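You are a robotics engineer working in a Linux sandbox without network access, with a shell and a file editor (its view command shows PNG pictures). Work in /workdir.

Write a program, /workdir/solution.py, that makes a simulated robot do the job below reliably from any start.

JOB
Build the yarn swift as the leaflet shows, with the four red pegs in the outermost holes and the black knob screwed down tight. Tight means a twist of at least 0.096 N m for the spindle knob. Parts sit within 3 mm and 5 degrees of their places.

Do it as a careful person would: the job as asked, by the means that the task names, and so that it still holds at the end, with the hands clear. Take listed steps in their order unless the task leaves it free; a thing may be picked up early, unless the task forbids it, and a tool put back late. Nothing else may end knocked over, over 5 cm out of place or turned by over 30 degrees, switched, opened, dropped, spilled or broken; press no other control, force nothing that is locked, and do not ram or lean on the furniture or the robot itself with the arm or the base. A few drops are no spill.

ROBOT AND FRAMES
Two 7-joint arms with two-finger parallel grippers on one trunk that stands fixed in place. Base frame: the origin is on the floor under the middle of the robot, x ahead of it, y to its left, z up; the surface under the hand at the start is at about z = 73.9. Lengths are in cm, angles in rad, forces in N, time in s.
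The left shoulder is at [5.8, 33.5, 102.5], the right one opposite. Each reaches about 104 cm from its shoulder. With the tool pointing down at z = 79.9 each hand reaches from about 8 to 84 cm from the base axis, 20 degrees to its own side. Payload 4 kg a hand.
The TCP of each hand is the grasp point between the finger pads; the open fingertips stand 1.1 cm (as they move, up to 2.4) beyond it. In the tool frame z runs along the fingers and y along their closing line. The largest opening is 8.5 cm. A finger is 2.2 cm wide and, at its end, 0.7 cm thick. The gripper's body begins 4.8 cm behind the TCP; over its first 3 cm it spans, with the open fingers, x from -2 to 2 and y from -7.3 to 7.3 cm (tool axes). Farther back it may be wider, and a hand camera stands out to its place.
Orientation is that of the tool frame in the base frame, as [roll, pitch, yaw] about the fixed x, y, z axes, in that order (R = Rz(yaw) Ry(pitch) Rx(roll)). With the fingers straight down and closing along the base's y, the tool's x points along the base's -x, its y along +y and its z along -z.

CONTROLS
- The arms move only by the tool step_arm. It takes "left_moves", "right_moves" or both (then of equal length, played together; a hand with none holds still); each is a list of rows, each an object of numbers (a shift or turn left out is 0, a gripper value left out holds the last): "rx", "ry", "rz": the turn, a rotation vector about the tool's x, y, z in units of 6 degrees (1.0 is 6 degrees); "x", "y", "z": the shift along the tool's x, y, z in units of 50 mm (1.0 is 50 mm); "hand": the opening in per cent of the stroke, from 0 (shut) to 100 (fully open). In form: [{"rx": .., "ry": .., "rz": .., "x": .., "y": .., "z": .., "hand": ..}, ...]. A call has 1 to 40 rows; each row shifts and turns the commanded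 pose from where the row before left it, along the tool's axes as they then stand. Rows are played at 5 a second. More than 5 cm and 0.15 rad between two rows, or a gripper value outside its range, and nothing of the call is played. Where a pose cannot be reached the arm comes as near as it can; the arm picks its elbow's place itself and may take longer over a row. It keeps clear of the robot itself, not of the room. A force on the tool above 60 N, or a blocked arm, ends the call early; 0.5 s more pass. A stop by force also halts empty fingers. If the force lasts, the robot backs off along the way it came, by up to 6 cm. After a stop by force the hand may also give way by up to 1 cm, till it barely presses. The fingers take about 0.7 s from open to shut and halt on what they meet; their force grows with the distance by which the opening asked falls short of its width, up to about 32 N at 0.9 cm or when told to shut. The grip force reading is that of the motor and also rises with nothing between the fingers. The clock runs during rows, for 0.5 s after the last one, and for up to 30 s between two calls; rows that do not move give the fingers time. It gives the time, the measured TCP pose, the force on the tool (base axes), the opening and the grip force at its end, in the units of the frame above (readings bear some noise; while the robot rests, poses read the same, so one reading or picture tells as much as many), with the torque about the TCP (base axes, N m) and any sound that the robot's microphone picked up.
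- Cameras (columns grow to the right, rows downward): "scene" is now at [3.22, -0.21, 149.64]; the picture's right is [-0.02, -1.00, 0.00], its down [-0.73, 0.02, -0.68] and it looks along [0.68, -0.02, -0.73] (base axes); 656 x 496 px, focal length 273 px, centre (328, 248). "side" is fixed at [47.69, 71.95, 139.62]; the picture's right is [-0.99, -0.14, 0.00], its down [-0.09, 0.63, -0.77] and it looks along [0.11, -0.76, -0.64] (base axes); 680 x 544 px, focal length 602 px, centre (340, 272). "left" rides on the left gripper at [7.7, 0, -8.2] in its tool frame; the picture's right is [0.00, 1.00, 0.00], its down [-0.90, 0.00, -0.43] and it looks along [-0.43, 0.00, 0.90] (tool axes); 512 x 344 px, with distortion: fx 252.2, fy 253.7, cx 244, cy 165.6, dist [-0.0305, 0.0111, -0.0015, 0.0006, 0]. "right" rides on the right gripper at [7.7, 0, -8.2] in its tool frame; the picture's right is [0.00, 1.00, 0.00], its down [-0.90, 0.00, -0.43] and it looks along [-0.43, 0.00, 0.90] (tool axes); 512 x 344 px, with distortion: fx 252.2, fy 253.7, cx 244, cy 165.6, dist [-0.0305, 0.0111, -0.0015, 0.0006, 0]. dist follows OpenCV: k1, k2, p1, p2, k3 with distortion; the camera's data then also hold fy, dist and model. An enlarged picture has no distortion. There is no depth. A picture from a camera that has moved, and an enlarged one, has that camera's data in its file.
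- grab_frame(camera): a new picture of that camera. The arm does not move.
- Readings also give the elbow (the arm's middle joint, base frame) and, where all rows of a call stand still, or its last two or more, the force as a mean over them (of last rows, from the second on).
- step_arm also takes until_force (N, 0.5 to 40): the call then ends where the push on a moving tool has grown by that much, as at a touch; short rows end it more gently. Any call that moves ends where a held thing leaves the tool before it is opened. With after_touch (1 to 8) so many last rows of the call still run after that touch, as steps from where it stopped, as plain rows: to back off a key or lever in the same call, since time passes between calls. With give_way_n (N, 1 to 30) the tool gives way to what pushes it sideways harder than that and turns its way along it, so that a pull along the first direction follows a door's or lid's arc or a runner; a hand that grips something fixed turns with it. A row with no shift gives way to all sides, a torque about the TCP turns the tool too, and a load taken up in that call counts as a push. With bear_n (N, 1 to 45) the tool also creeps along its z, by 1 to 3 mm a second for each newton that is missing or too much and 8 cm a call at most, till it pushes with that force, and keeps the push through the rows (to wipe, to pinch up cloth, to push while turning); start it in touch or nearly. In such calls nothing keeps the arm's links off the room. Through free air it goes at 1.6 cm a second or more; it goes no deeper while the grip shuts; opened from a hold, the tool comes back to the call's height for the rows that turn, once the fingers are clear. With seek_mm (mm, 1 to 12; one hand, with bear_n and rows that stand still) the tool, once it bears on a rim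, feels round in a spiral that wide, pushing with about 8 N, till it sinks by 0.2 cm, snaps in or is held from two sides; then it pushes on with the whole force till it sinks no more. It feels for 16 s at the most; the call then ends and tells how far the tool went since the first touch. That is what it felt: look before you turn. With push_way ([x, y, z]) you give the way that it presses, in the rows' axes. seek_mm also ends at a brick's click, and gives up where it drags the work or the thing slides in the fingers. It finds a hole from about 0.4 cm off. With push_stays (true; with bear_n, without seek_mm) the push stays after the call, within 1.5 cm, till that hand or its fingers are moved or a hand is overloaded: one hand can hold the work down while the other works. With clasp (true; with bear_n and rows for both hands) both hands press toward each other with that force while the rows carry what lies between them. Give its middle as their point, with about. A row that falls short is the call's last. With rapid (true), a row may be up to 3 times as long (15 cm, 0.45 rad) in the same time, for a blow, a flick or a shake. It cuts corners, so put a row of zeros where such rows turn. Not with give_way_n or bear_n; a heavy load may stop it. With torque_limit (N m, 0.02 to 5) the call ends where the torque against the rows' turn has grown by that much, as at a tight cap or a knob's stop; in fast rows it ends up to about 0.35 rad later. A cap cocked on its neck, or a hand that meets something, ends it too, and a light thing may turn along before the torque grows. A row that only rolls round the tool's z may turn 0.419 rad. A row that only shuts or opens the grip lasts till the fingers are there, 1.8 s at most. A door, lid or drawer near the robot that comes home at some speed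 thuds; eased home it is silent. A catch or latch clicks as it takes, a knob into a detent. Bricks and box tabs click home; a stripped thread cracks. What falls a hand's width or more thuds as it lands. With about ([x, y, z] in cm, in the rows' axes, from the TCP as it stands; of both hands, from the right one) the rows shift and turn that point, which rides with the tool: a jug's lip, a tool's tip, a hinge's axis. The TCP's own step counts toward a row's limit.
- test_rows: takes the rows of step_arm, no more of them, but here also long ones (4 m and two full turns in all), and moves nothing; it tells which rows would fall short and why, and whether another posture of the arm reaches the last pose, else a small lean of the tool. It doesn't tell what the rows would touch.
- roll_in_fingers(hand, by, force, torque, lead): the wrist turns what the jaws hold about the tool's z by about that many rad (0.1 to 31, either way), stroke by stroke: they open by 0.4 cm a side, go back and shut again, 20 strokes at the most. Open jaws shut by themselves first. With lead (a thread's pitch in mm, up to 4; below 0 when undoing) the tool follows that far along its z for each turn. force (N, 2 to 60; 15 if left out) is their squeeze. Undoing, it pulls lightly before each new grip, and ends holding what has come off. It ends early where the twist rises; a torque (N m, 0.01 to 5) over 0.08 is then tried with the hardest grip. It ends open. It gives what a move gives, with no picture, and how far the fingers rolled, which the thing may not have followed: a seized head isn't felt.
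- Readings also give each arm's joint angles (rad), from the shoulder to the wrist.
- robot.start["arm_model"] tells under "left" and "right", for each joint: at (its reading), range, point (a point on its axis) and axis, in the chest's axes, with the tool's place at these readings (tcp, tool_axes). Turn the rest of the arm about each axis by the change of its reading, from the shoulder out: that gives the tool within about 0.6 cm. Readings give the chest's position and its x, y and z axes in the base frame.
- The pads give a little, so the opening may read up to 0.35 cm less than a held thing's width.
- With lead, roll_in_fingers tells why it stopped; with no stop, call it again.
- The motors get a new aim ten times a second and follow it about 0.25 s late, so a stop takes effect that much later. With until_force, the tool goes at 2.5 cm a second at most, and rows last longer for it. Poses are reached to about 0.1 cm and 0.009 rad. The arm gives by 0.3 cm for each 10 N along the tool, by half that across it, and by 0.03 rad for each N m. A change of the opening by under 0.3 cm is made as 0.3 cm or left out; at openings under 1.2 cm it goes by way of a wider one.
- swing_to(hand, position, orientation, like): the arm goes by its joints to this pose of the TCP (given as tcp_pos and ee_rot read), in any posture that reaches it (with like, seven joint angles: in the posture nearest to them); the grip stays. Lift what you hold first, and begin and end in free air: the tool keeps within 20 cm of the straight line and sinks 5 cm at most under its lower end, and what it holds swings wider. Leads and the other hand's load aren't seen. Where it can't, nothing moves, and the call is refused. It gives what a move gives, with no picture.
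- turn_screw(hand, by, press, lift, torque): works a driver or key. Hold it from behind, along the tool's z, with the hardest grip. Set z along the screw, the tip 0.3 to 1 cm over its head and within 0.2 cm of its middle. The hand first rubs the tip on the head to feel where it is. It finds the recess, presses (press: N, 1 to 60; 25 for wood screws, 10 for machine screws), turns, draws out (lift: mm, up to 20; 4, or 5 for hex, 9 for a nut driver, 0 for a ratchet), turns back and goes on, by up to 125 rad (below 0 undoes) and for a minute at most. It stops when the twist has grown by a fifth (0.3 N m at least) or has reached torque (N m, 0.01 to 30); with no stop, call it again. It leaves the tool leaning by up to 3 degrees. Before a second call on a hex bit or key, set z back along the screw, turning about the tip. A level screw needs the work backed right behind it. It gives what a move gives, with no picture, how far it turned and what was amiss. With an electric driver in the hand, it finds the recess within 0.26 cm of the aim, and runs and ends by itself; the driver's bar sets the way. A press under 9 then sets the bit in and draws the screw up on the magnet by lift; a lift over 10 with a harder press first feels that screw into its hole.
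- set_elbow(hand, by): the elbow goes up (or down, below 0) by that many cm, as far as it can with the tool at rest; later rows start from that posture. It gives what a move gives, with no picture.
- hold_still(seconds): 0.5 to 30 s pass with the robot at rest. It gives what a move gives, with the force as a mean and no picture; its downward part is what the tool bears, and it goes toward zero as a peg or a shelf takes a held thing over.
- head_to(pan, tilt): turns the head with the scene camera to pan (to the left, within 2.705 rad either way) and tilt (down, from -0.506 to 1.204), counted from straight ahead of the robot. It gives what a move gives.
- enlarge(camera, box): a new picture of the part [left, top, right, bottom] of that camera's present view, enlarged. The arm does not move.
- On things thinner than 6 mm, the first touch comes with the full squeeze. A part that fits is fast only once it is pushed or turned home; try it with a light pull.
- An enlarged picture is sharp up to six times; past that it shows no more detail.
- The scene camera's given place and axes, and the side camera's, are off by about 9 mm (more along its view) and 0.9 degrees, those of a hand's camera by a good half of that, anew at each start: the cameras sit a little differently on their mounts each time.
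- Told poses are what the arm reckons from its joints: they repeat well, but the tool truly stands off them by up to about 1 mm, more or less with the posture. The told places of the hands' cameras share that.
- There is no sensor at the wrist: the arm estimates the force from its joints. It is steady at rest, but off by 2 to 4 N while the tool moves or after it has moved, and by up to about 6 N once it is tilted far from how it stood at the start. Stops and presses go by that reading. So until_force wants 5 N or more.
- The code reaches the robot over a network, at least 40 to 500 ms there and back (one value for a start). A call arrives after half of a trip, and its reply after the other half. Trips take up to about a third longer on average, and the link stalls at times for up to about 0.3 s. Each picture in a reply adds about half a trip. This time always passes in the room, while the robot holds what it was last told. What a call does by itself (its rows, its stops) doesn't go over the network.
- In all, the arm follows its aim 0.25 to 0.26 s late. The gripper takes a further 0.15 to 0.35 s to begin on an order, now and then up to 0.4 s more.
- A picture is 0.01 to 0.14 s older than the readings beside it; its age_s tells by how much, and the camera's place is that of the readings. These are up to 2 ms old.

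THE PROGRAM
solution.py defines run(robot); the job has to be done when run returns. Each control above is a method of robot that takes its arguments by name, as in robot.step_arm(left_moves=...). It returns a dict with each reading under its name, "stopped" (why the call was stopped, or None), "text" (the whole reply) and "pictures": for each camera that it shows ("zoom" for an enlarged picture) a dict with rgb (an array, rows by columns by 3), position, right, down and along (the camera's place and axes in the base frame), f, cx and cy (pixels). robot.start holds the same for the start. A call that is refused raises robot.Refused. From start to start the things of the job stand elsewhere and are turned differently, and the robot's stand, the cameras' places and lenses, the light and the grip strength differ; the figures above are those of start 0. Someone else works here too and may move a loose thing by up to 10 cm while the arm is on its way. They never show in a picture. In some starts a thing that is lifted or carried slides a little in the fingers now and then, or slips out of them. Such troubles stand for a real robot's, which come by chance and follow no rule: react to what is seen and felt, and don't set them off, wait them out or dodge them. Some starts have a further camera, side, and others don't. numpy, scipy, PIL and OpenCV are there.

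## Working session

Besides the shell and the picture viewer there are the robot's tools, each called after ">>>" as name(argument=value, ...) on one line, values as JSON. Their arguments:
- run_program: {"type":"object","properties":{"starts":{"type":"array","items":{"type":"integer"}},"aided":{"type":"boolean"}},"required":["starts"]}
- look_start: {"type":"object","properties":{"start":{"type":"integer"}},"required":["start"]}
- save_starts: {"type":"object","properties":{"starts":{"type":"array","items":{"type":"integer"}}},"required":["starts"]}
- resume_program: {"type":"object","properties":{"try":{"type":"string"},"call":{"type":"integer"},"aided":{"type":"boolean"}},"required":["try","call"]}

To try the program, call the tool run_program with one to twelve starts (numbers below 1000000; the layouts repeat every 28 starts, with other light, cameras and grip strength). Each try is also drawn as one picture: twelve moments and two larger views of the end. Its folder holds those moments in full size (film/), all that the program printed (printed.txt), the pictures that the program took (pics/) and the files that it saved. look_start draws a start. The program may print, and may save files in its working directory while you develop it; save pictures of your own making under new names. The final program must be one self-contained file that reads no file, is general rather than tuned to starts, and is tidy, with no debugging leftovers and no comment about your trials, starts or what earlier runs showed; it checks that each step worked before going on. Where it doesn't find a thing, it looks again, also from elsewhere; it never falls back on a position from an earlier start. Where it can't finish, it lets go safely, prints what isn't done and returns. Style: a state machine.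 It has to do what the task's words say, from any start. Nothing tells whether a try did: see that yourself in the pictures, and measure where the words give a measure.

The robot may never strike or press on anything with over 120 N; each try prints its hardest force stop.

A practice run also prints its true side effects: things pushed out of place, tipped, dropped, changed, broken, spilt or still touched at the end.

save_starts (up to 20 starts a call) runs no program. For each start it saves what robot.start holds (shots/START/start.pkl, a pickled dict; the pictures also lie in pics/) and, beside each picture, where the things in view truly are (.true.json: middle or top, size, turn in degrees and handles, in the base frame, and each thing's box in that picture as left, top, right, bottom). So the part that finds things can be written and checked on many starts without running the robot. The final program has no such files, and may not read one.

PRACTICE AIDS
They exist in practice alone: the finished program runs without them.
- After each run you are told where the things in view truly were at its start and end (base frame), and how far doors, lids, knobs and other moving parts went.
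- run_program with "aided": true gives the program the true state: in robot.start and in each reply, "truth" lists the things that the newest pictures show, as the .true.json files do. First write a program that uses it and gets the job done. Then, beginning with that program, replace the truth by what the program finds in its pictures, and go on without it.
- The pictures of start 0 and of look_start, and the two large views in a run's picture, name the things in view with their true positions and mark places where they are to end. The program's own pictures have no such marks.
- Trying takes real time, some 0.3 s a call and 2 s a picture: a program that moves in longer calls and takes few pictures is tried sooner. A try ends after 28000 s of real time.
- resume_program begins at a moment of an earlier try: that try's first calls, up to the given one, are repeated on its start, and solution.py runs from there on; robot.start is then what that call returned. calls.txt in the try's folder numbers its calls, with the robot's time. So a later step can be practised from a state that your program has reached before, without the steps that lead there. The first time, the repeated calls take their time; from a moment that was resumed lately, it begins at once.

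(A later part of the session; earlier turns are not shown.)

```bash
cd /workdir && wc -l src/*.py && ls dev | head -80
```

```text
   127 src/a_geom.py
   270 src/b_parts.py
   188 src/c_fit.py
    44 src/d_calib.py
   286 src/e_find.py
   212 src/f_arm.py
   140 src/g_plan.py
   140 src/h_scene.py
   108 src/i_route.py
    78 src/j_watch.py
   606 src/k_job.py
  2199 total
_all.py
_resume.py
_s.py
_t.py
_u.py
base.py
c1.py
c2.py
c3.py
c4.py
cache
cal_010_start1.pkl
cal_010_start10.pkl
cal_010_start12.pkl
cal_010_start13.pkl
cal_010_start2.pkl
cal_010_start7.pkl
cal_012_start11.pkl
cal_012_start14.pkl
cal_012_start15.pkl
cal_012_start16.pkl
cal_012_start17.pkl
cal_012_start19.pkl
cal_012_start3.pkl
cal_012_start4.pkl
cal_012_start5.pkl
cal_012_start6.pkl
cal_012_start8.pkl
cal_012_start9.pkl
cal_013_start0.pkl
cal_013_start3.pkl
cal_013_start8.pkl
cmd.py
col.pkl
col.py
col2.py
cy2.pkl
cy2.py
cyc.py
debug.py
dk.py
dk.txt
e1.py
e10.py
e11.py
e2.py
e3.py
e4.py
e5.py
e6.py
e7.py
e8.py
e9.py
ed.py
f.py
fits_016_start3.pkl
fits_016_start9.pkl
gv.py
h.py
jj.py
joints.npy
k1.py
k2.py
k3.py
lay.py
lg.py
list.py
m.png
m0.png
m1.png
mc.py
mc2.py
mk.sh
mont.py
p1.py
pic.py
plot.py
prof.py
prof.txt
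ps.py
```

```bash
cd /workdir && cat src/i_route.py && cat dev/mc2.py
```

```text
# ---------------------------------------------------------------- getting a part to its seat

class Push(NamedTuple):
    """A stroke of the shut fingertips against a part, with the scene as it is at each point of their path."""
    name: str
    path: list
    scenes: list

    def stroke(self, arms):
        """The best arm and stances for it, or None."""
        hand, found = gripper_skin(0), []
        obstacles = [self.scenes[0].obstacles()] + [scene.obstacles(self.name) for scene in self.scenes[1:]]
        for arm, quarter, lean in itertools.product(arms, range(4), WIDE_LEANS[::3]):
            inward = arm.inward(self.path[0])
            heading = nearest(bearing(self.path[-1] - self.path[0]) + quarter * np.pi / 2, inward)
            to_tcp = UP * PAD * abs(np.sin(lean)) - tool_axes(heading, lean)[:, 2] * fingertip(0)
            stances = [Stance(point + to_tcp, heading, lean) for point in self.path]
            if all(map(arm.reaches, stances)):
                room = min(things.room(carried(stance.tool, hand)) for things, stance in zip(obstacles, stances))
                found += [(2 * lean ** 2 + 0.1 * abs(heading - inward) - min(room, 1), arm, stances)] * bool(room > 0)
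        return next(((arm, stances) for _, arm, stances in cheapest(found)[:3]
                     if arm.can_pass(stances[0], stances[-1])), None)


def cross_turns(scene):
    """Pushes against the pale arm that turn the cross without its meeting anything."""
    hub = scene.part("pale").place
    in_the_way = Obstacles(scene.tray, [part for part in scene.things("foot", *scene.seated)
                                        if part.shape[:, 2].max() > hub[2] - 0.3])
    cross = np.vstack([scene.part(name).shape for name in ("pale", "dark") if name in scene.seated]) - hub
    for sense, side, size in itertools.product((-1, 1), (0, np.pi), range(15, 121, 15)):
        angles = sense * np.arange(-10, size + 1, 5) * DEG
        if all(in_the_way.room(hub + cross @ turn(-UP * angle)) > 0.7 for angle in angles[3:]):
            beside_arm = scene.cross_heading + side + angles - sense * 17 * DEG
            yield Push("pale", [hub + 0.4 * UP + 10 * level(heading) for heading in beside_arm],
                       [scene.after(angle * (angle * sense > 0)) for angle in angles])


def shoves(scene, name):
    """Pushes that slide a small part away from whatever it lies against, or along that and past it."""
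    part, others = scene.loose[name], scene.obstacles(name, *scene.seated)
    for heading, far in itertools.product(scene.tray.heading + np.arange(24) * 15 * DEG, (5, 9)):
        way, stretches = level(heading), np.arange(-0.5, far + 1)
        parts = [part.moved(way * max(stretch, 0)) for stretch in stretches]
        rooms = [min(others.room(moved.shape), scene.tray.margin(moved.shape).min(), 0) for moved in parts]
        for aside in (0, -0.9, 0.9) if min(rooms) > rooms[0] - 0.15 else ():
            behind = part.middle + way * (((part.shape - part.middle) @ way).min() - 1.2) + np.cross(UP, way) * aside
            path = behind + np.outer(stretches, way)
            path[:, 2] = max(part.shape[:, 2].min(), scene.tray.floor(path[:, None] + ring(1.5, 0, 8)).max()) + 0.25
            yield Push(name, list(path), [scene.after(**{name: moved}) for moved in parts])


class Route:
    """The ways in which a loose part can get to a goal: at once, by a stopover on the mat, or after a push."""

    def __init__(self, arms, scene, name, goal=None):
        self.arms, self.scene, self.name = arms, scene, name
        self.part, self.goal, self.obstacles = scene.loose[name], goal or scene.goal(name), scene.obstacles(name)
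        self.cross = Obstacles(scene.tray, [scene.part(name) for name in ("pale", "dark") if name in scene.seated])

    def transfers(self, part, goal):
        if (self.cross.ground(part.shape, 0.8) > part.shape[:, 2].max() + 0.5).any():
            return []
        found = (Planner(self.obstacles, part, slide).transfers(self.arms, goal)
                 for slide in (0, *SLIDES.get(part.kind, ()) * (part is self.part)))
        return next(filter(None, found), [])

    def cost(self):
        return min((way[0] for way in self.transfers(self.part, self.goal)), default=100 + self.crowding())

    def crowding(self):
        return np.sum(np.maximum(0, 8 - self.obstacles.beside(self.part.middle[None])) ** 2)

    def way(self, part=None, goal=None, skip=0):
        """The best arm and grasp for one carry, leaving `skip` of them till last, or None."""
        transfers = self.transfers(part or self.part, goal or self.goal)
        for _, arm, grasp, placing in (transfers[skip:] + transfers[:skip])[:8]:
            if arm.can_pass(grasp.shifted(UP * 7), grasp, placing.shifted(UP * 6), placing):
                return arm, grasp
        return None

    def stopover(self, tries=400):
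        """A place and attitude on the mat by way of which two carries do it, or None."""
        spots = (spot for spot in self.scene.spots(self.name, (self.part.place + self.goal.place) / 2)
                 if -0.3 < spot.axis[2] < self.part.axis[2] + 1.3)
        return next((spot for spot in itertools.islice(spots, tries if self.way(goal=self.part) else 0)
                     if self.transfers(spot, self.goal) and self.way(goal=spot) and self.way(part=spot)), None)

    def push(self, attempt):
        """A push that opens a way, or failing that a different one each attempt, with its arm and stances."""
        lying_peg = self.part.kind == "peg" and self.part.axis[2] < 0.9
        pushes = [*(cross_turns(self.scene) if "pale" in self.scene.seated else ()),
                  *(shoves(self.scene, self.name) if self.part.kind in ("collar", "knob") or lying_peg else ())]
        routes = [Route(self.arms, push.scenes[-1], self.name) for push in pushes]
        ranked = cheapest((route.crowding() + 0.3 * len(push.path) + 30 * (push.name == self.name), push, route)
                          for push, route in zip(pushes, routes))
        possible = []
        for _, push, route in ranked:
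            stroke = push.stroke(self.arms)
            if stroke and (route.way() or len(possible) < 8 and route.stopover(40)):
                return push, *stroke
            possible += [(push, *stroke)] if stroke else []
        if not possible:
            raise Setback(f"there is no way to bring the {self.name} to its seat")
        possible = [entry for entry in possible if entry[0].name == self.name] or possible
        return possible[attempt % len(possible)]
"""mc2.py KIND A:B [v]: plans for parts that have rolled against something"""
import sys; ARGS=sys.argv[1:]; sys.argv=['x']
exec(open('/workdir/dev/mc.py').read().split("if sys.argv[0]")[0])
def rolled(B,rng):
    S=B.scene; low=Obstacles(S.tray,[t for t in S.things(B.name,*S.seated)])
    def gap(q): return min(low.beside(q.shape).min()+0.2,S.tray.margin(q.shape).min()+0.1)
    while True:
        q=drop(B,rng)
        if gap(q)<0: continue
        way=np.cross(UP,q.axis)*rng.choice([-1,1]) if abs(q.axis[2])<.5 else level(rng.random()*7)
        for k in range(100):
            if gap(q.moved(way*.1))<0: break
            q=q.moved(way*.1)
        else: continue
        for k in range(600):
            t=q.moved(way*.03+rng.normal(size=3)*(.02,.02,0),turn(UP*rng.normal()*.02),q.middle)
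            if gap(t)>=0: q=t
        return q
kind=ARGS[0]; T=collections.Counter()
for it in range(*map(int,ARGS[1].split(':'))):
    n=it%20; B=world(n); f=f'/workdir/dev/cache/m2{kind}{n}.pkl'
    if not os.path.exists(f): dry(B,None,kind); pickle.dump((B.scene,B.name),open(f,'wb'))
    B.scene,B.name=pickle.load(open(f,'rb')); S=B.scene; B.spot=None; rng=np.random.default_rng(it); B.aim=lambda *a: False
    if kind=='peg':
        for k in range(rng.integers(4)): S.note_seated(B.name); B.choose()
    S.loose[B.name]=q=rolled(B,rng); out=[]; t0=time.time(); CALLS[0]=0
    try:
        for _ in range(10):
            st=B.choose()
            if st is State.END or not B.name.startswith(kind) or st is State.TIGHTEN: break
            if st is State.DETOUR: st=B.detour()
            if st.name=='PUSH': P=B.route().push(B.steps)[0]; out.append('turn' if P.name=='pale' else 'push'); B.scene=S=P.scenes[-1]; continue
            if B.spot: S.loose[B.name]=B.spot; out.append('stop')
            else: S.note_seated(B.name)
        else: out.append('LOOP')
    except Setback as x: out.append('FAIL')
    T[' '.join(out)]+=1
    if 'v' in ARGS or len(out)>3 or out and out[-1][0] in 'FL':
        print(it,n,' '.join(out),'at',q.middle[:2],'foot %.0f'%length((q.middle-S.loose['foot'].place)[:2]),'block',S.block.local(q.middle)[:2],'axis',(q.axis@S.tray.pose[:3,:3]),'margin %.1f'%S.tray.margin(q.shape).min(),'%.0fs'%(time.time()-t0),flush=True)
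print(T)
```

```bash
cd /workdir && cat src/a_geom.py src/b_parts.py
```

```text
"""Builds the yarn swift: collar, pale arm, dark arm, knob, then the four pegs.

The head camera finds the parts; the hand cameras, calibrated on the arms of
the kit, measure them closely by fitting their outlines to the pictures.  Each
pick and each placement is planned for reach and clearance and then checked.
Lengths are in cm and angles in rad; a pose is a 4 x 4 matrix in the base frame.
"""
import contextlib
import copy
import enum
import itertools
import math
from typing import NamedTuple

import cv2
import numpy as np
from scipy.spatial import ConvexHull
from scipy.spatial.transform import Rotation

DEG = np.pi / 180
AHEAD, _, UP = np.eye(3)


class Setback(Exception):
    """A step did not work; the robot looks round anew and takes it up again."""


# ---------------------------------------------------------------- geometry

def turn(vector):
    return cv2.Rodrigues(np.asarray(vector, float))[0]


def turn_vector(axes):
    return Rotation.from_matrix(axes).as_rotvec()


def pose(place=(0, 0, 0), axes=np.eye(3)):
    matrix = np.eye(4)
    matrix[:3, :3], matrix[:3, 3] = axes, place
    return matrix


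def carried(matrix, points):
    return np.asarray(points) @ matrix[:3, :3].T + matrix[:3, 3]


def seen_from(frame, placed):
    return np.linalg.inv(frame) @ placed


def level(angle):
    return np.array([np.cos(angle), np.sin(angle), 0.0])


def bearing(vector):
    return np.arctan2(vector[1], vector[0])


def tipping(axis, heading):
    """The angle by which an axis leans from the upright toward the heading."""
    return np.arctan2(axis @ level(heading), axis[2])


def nearest(angle, to, period=2 * np.pi):
    return to + (angle - to + period / 2) % period - period / 2


def length(vectors):
    return np.linalg.norm(vectors, axis=-1)


def line(start, end, spacing):
    return np.linspace(start, end, int(length(np.subtract(end, start)) / spacing) + 2)


def around(point, reach):
    return point + reach * np.vstack([np.eye(3), -np.eye(3)])


def ring(radius, height, count=48):
    angles = np.arange(count) * 2 * np.pi / count
    return np.c_[radius * np.cos(angles), radius * np.sin(angles), np.full(count, height)]


def cheapest(entries):
    """Entries that begin with their cost, in its order."""
    return sorted(entries, key=lambda entry: entry[0])


def tool_axes(heading, lean):
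    """Fingers down, the camera looking toward `heading`; `lean` swings the fingertips that way."""
    x, y, out, down = math.cos(heading), math.sin(heading), math.sin(lean), math.cos(lean)
    return np.array([[-x * down, -y, x * out], [-y * down, x, y * out], [-out, 0, -down]])


class Solid:
    """A convex body, given by its corners."""

    def __init__(self, corners):
        self.corners = np.asarray(corners, float)
        self.planes = np.unique(ConvexHull(self.corners).equations.round(6), axis=0)

    def blocks(self, eye, points, margin=0.0, beyond=1.0):
        """Which lines of sight from the eye to the points pass through the body."""
        outside = self.planes[:, :3] @ eye + self.planes[:, 3] - margin
        rate = (points - eye) @ self.planes[:, :3].T
        crossing = -outside / np.where(abs(rate) < 1e-9, 1e-9, rate)
        enters = np.where(rate < -1e-9, crossing, 0).max(1)
        leaves = np.where(rate < -1e-9, beyond, crossing).min(1)
        return enters < leaves


def solve(errors, spread, start=None, rounds=3):
    """Robust least squares: `errors` come in units of their noise, `spread` is each unknown's prior."""
    spread = np.asarray(spread, float)
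    unknowns = np.zeros(len(spread)) if start is None else np.array(start, float)
    free = np.flatnonzero(spread)
    for _ in range(rounds):
        error, weight = errors(unknowns)
        steps = np.eye(len(spread))[free] * 1e-4
        slopes = np.array([errors(unknowns + step)[0] - error for step in steps]) / 1e-4
        weighted = slopes * weight / (1 + error ** 2)
        prior = spread[free] ** -2
        unknowns[free] -= np.linalg.solve(weighted @ slopes.T + np.diag(prior),
                                          weighted @ error + prior * unknowns[free])
    return unknowns


# ---------------------------------------------------------------- the kit, at its nominal size

BAR_LENGTH, BAR_WIDTH, BAR_HEIGHT = 42.0, 3.05, 1.72
HOLE_PLACES, HOLE_RADIUS, BORE_RADIUS, NOTCH = (11.46, 15.28, 19.1), 0.508, 0.468, 1.6
FOOT_RADIUS, FOOT_HEIGHT, SPINDLE_TOP = 7.17, 2.26, 6.98
COLLAR_HEIGHT, KNOB_HEIGHT, PEG_HEIGHT, TENON = 1.52, 2.89, 8.56, 1.23
BLOCK_HALF, BLOCK_HEIGHT = 5.25, 1.4

# Turned parts: convex pieces, each a list of (radius, height) from the bottom up.
PROFILES = {
    "foot": [[(FOOT_RADIUS, 0.58), (FOOT_RADIUS, 1.86), (6.8, FOOT_HEIGHT)],
             [(0.38, FOOT_HEIGHT), (0.38, SPINDLE_TOP)]],
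    "collar": [[(1.585, 0), (1.63, 0.05), (1.63, 1.47), (1.585, COLLAR_HEIGHT)]],
    "knob": [[(1.04, 0), (1.04, 1.53)], [(1.58, 1.53), (1.58, 2.6), (1.31, KNOB_HEIGHT)]],
    "peg": [[(0.35, 0), (0.48, 0.15), (0.48, TENON)], [(0.868, TENON), (0.727, 7.2)],
            [(0.727, 7.2), (0.895, 7.62), (0.858, 8.16), (0.49, PEG_HEIGHT)]],
}


class Part:
    """One thing of the kit; its origin is the middle of its underside."""
    overturned = False
    likely, clear = 0.53, 0.72  # shares of its outline that have to show for it to be found, and to leave no doubt

    def __init__(self, kind, placed, scale):
        self.kind, self.pose, self.scale = kind, placed, scale
        self.quality = 0.0

    @property
    def place(self):
        return self.pose[:3, 3]

    @property
    def axis(self):
        return self.pose[:3, 2]

    @property
    def middle(self):
        return self.world(UP * self.height / 2)

    @property
    def upright(self):
        return self.axis[2] > 0.998

    @property
    def shape(self):
        """Points all over its outside."""
        return self.world(self.skin)

    @property
    def close_up(self):
        """What a close look at it has to show."""
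        return np.vstack([self.world(self.focus), around(self.middle, max(3.0, self.height / 2))])

    def at(self, placed):
        twin = copy.copy(self)
        twin.pose = placed
        return twin

    def world(self, points):
        return carried(self.pose, np.asarray(points) * self.scale)

    def local(self, points):
        return carried(np.linalg.inv(self.pose), points) / self.scale

    def moved(self, shift=(0, 0, 0), spin=np.eye(3), about=np.zeros(3)):
        return self.at(pose(about + shift - spin @ about, spin) @ self.pose)

    def gripped(self, tool):
        """The part as it lies once the tool's pads have squared and centred it."""
        closing = tool[:3, 1]
        return self.moved(closing * ((tool[:3, 3] - self.middle) @ closing),
                          turn(np.cross(self.flank(closing), closing)), self.middle)

    def hides(self, eye, points):
        eye, points = self.local(eye), self.local(points)
        return np.any([solid.blocks(eye, points, 0.15) for solid in self.solids], axis=0)


class Turned(Part):
    """The foot, the collar, the knob or a peg."""
    SOLIDS = {kind: [Solid(np.vstack([ring(*point) for point in piece])) for piece in pieces]
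              for kind, pieces in PROFILES.items()}

    def __init__(self, kind, placed, scale):
        super().__init__(kind, placed, scale)
        self.solids, self.height = self.SOLIDS[kind], PROFILES[kind][-1][-1][1]
        rings = [ring(radius, height, 8 + int(5 * radius)) for piece in PROFILES[kind]
                 for lower, upper in zip(piece, piece[1:]) for radius, height in line(lower, upper, 1.5)]
        self.skin = np.vstack([np.zeros(3), *rings])
        self.focus = self.skin[self.skin[:, 2] < 3]

    def columns(self):
        """What it takes up, seen from above: rows of two end points, a radius and the height of the top."""
        return [[*self.world(UP * piece[0][1])[:2], *self.world(UP * piece[-1][1])[:2],
                 max(piece)[0] * self.scale, self.world(solid.corners)[:, 2].max()]
                for piece, solid in zip(PROFILES[self.kind], self.solids)]

    def headings(self):
        """The headings with which a hand can hold it, its axis lying flat between the pads."""
        if abs(self.axis[2]) > 0.99:
            return np.arange(36) * 10 * DEG
        return bearing(self.axis) + np.array([0, np.pi])

    def flank(self, closing):
        """The way that the side faces on which a pad closes."""
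        return closing - self.axis * (self.axis @ closing)

    def tipped(self, heading):
        return tipping(self.axis, heading)

    def outline(self, view):
        """Points on the edges that the view should show, and the edges' directions."""
        eye = self.local(view.eye)
        points, tangents = [], []
        for solid in self.solids:
            pixels = view.project(self.world(solid.corners)).astype(np.float32)
            order = cv2.convexHull(pixels, returnPoints=False).ravel()
            order = np.r_[order, order[0]]
            run = np.r_[0, np.cumsum(length(np.diff(pixels[order], axis=0)))]
            marks = np.linspace(0, run[-1], int(np.clip(run[-1] / 4, 24, 140)), endpoint=False)
            side = np.searchsorted(run, marks, "right") - 1
            first, step = solid.corners[order[side]], np.diff(solid.corners[order], axis=0)[side]
            rim = first + step * ((marks - run[side]) / np.diff(run)[side])[:, None]
            free = np.ones(len(rim), bool)
            for other in self.solids:
                if other is not solid:
                    free &= ~other.blocks(eye, rim, 0.02, beyond=9.0)
            points.append(rim[free])
            tangents.append(step[free])
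        if self.kind == "collar" and not 0 < eye[2] < COLLAR_HEIGHT:
            bore = ring(BORE_RADIUS, COLLAR_HEIGHT - 0.05 if eye[2] > 0 else 0.05, 36)
            points.append(bore)
            tangents.append(np.cross(UP, bore))
        if self.kind == "peg" and eye[2] - PEG_HEIGHT > 0.4 * length(eye[:2]):
            crown = ring(0.49, PEG_HEIGHT, 30)
            points.append(crown)
            tangents.append(np.cross(UP, crown))
        return np.vstack(points), np.vstack(tangents)


class Bar(Part):
    """One of the two arms, along its x axis: "pale" is notched above, "dark" below."""
    height = BAR_HEIGHT
    likely, clear = 0.68, 0.88  # other things have straight edges too
    solids = [Solid(list(itertools.product((-BAR_LENGTH / 2, BAR_LENGTH / 2),
                                           (-BAR_WIDTH / 2, BAR_WIDTH / 2), (0, BAR_HEIGHT))))]
    holes = np.array([(side * x, 0, BAR_HEIGHT) for side in (-1, 1) for x in HOLE_PLACES])
    skin = np.vstack([line(corner, corner * (-1, 1, 1), 1.0) for corner in solids[0].corners[:4]])
    focus = solids[0].corners * (0.15, 1, 1)

    @property
    def heading(self):
        return bearing(self.pose[:3, 0])

    @property
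    def overturned(self):
        return self.axis[2] < abs(self.pose[2, 1])

    def columns(self):
        stops = self.world(line(-AHEAD, AHEAD, 0.7) * (BAR_LENGTH / 2 - 0.5) + UP * BAR_HEIGHT / 2)
        half_high = abs(self.pose[2, 1:3]) @ (BAR_WIDTH, BAR_HEIGHT) * self.scale / 2
        return [[*start[:2], *end[:2], BAR_WIDTH / 2 * self.scale, max(start[2], end[2]) + half_high]
                for start, end in zip(stops, stops[1:])]

    def headings(self):
        return self.heading + np.array([0, np.pi])

    def flank(self, closing):
        return max((side * self.pose[:3, k] for side in (-1, 1) for k in (1, 2)), key=closing.dot)

    def tipped(self, heading):
        return nearest(tipping(self.pose[:3, 0], heading) - np.pi / 2, 0, np.pi)

    def outline(self, view):
        eye = self.local(view.eye)
        x, y = BAR_LENGTH / 2, BAR_WIDTH / 2
        sides = [((end * x, 0.2 - y), (end * x, y - 0.2), end * eye[0] - x) for end in (-1, 1)]
        sides += [((end * (NOTCH + 0.3), side * y), (end * (x - 0.2), side * y), side * eye[1] - y)
                  for end in (-1, 1) for side in (-1, 1)]
        edges = [ring(HOLE_RADIUS, 0) + hole for hole in self.holes if eye[2] > BAR_HEIGHT + 0.15 * abs(eye[1])]
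        in_notch = (self.kind == "pale") == (eye[2] > 0)
        if abs(eye[2] - BAR_HEIGHT / 2) > 1 + max(0.15 * abs(eye[1]), 0.7 * abs(eye[0]) * in_notch):
            edges.append(ring(BORE_RADIUS, BAR_HEIGHT * (0.5 if in_notch else eye[2] > 0)))
        on_rings = sum(map(len, edges))
        for (start, end, before), (height, above) in itertools.product(sides, ((0, -eye[2]),
                                                                               (BAR_HEIGHT, eye[2] - BAR_HEIGHT))):
            least, most = sorted((before, above))  # of a face seen at a grazing angle, either edge may show
            if most > 0.15 * abs(least) and not 0.025 * most < least < 0.15 * most:
                edges.append(line((*start, height), (*end, height), 0.2))
        if not edges:
            return np.zeros((2, 0, 3))
        points, tangents = np.vstack(edges), np.vstack([np.gradient(edge, axis=0) for edge in edges])
        pixels_apart = np.where(np.arange(1, len(points)) < on_rings, 2.5, 10)
        run = np.cumsum(length(np.diff(view.project(self.world(points)), axis=0)) / pixels_apart)
        spaced = np.flatnonzero(np.diff(run // 1)) + 1
        return points[spaced], tangents[spaced]


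class Block(Part):
    """The square block on the tray that the pegs come in."""
    height = BLOCK_HEIGHT
    skin = np.array(list(itertools.product((-BLOCK_HALF, BLOCK_HALF), (-BLOCK_HALF, BLOCK_HALF), (0, BLOCK_HEIGHT))))
    solids = [Solid(skin * (1, 1, 0.7))]  # a little low, so that it does not hide what lies on it

    def columns(self):
        rows = line((1 - BLOCK_HALF, 1 - BLOCK_HALF, BLOCK_HEIGHT), (1 - BLOCK_HALF, BLOCK_HALF - 1, BLOCK_HEIGHT), 2)
        return [[*start[:2], *end[:2], 1.15, end[2]]
                for start, end in zip(self.world(rows), self.world(rows * (-1, 1, 1)))]


def new_part(kind, placed, scale):
    return (Turned if kind in PROFILES else Bar)(kind, placed, scale)


# ---------------------------------------------------------------- the gripper

WIDE_OPEN = 8.5
PAD = 1.1  # half the width of a finger

# For each kind: the height at which it is held, its width there, and how far the fingertips go past that.
GRIPS = {"foot": (5.0, 0.76, 2.0), "collar": (0.76, 3.26, 0.5), "knob": (2.07, 3.16, 0.7), "peg": (4.4, 1.6, 2.0),
         "pale": (0.86, BAR_WIDTH, 0.5), "dark": (0.86, BAR_WIDTH, 0.5)}
BAR_GRIP = 3.3  # an arm is held this far from its middle, so that the camera sees the spindle's hole
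SLIDES = {"pale": (4.0,), "dark": (4.0,), "peg": (1.2, -1.0)}  # grips farther along, where the usual one has no room


def fingertip(opening):
    """How far the fingertips stand beyond the TCP."""
    return np.sqrt(5.715 ** 2 - ((opening - 1.25) / 2) ** 2) - 3.315


def gripper_pieces(opening):
    """Half of the hand as prisms along the tool's x: (x from, x to, outline in y and z)."""
    pad, tip = opening / 2, fingertip(opening)
    return [
        (-PAD, PAD, [(pad, tip - 3.75), (pad, tip), (pad + 0.75, tip), (pad + 0.75, tip - 3.75)]),
        (-0.8, 0.8, [(pad + 0.7, tip - 4), (pad + 0.7, tip - 0.6), (pad + 1.4, tip - 0.6),
                     (pad + 1.7, tip - 4)]),
        (-1.5, 1.5, [(pad + 0.3, tip - 5.6), (pad + 0.3, tip - 3.6), (pad + 1.8, tip - 3.6),
                     (pad + 3.1, tip - 4.3), (7.0, -6.6), (7.0, -8)]),
        (-2.0, 2.0, [(0, -8), (0, -4.8), (3.8, -4.8), (3.8, -8)]),
        (-5.6, -3.0, [(0, -12.3), (0, -8.5), (1.5, -8.5), (1.5, -12.3)]),
        (6.5, 10.1, [(0, -11.7), (0, -8), (1.5, -8), (1.5, -11.7)]),
        (3.7, 8.1, [(0, -19), (0, -13.8), (5, -13.8), (5, -19)]),
    ]


def gripper_skin(opening):
    """Points all over the hand and its wrist, in the tool's frame."""
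    hand = [(x, side * y, z) for back, front, outline in gripper_pieces(opening) for side in (-1, 1)
            for start, end in zip(outline, outline[1:] + outline[:1]) for y, z in line(start, end, 1.6)[1:]
            for x in np.linspace(back, front, int((front - back) / 1.6) + 2)]
    return np.vstack([hand, *(ring(np.interp(back, (13, 14, 28), (4, 4.8, 5.6)), -back, 18)
                              for back in range(8, 37, 2))])


class Fingers:
    """The fingers of a hand, as something that stands in a camera's way."""

    def __init__(self, tool, opening):
        self.to_tool = np.linalg.inv(tool)
        self.solids = [Solid([(x, side * y, z) for x in (back, front) for y, z in outline])
                       for back, front, outline in gripper_pieces(opening)[:3] for side in (-1, 1)]

    def hides(self, eye, points):
        eye, points = carried(self.to_tool, eye), carried(self.to_tool, points)
        return np.any([solid.blocks(eye, points, 0.2) for solid in self.solids], axis=0)
```

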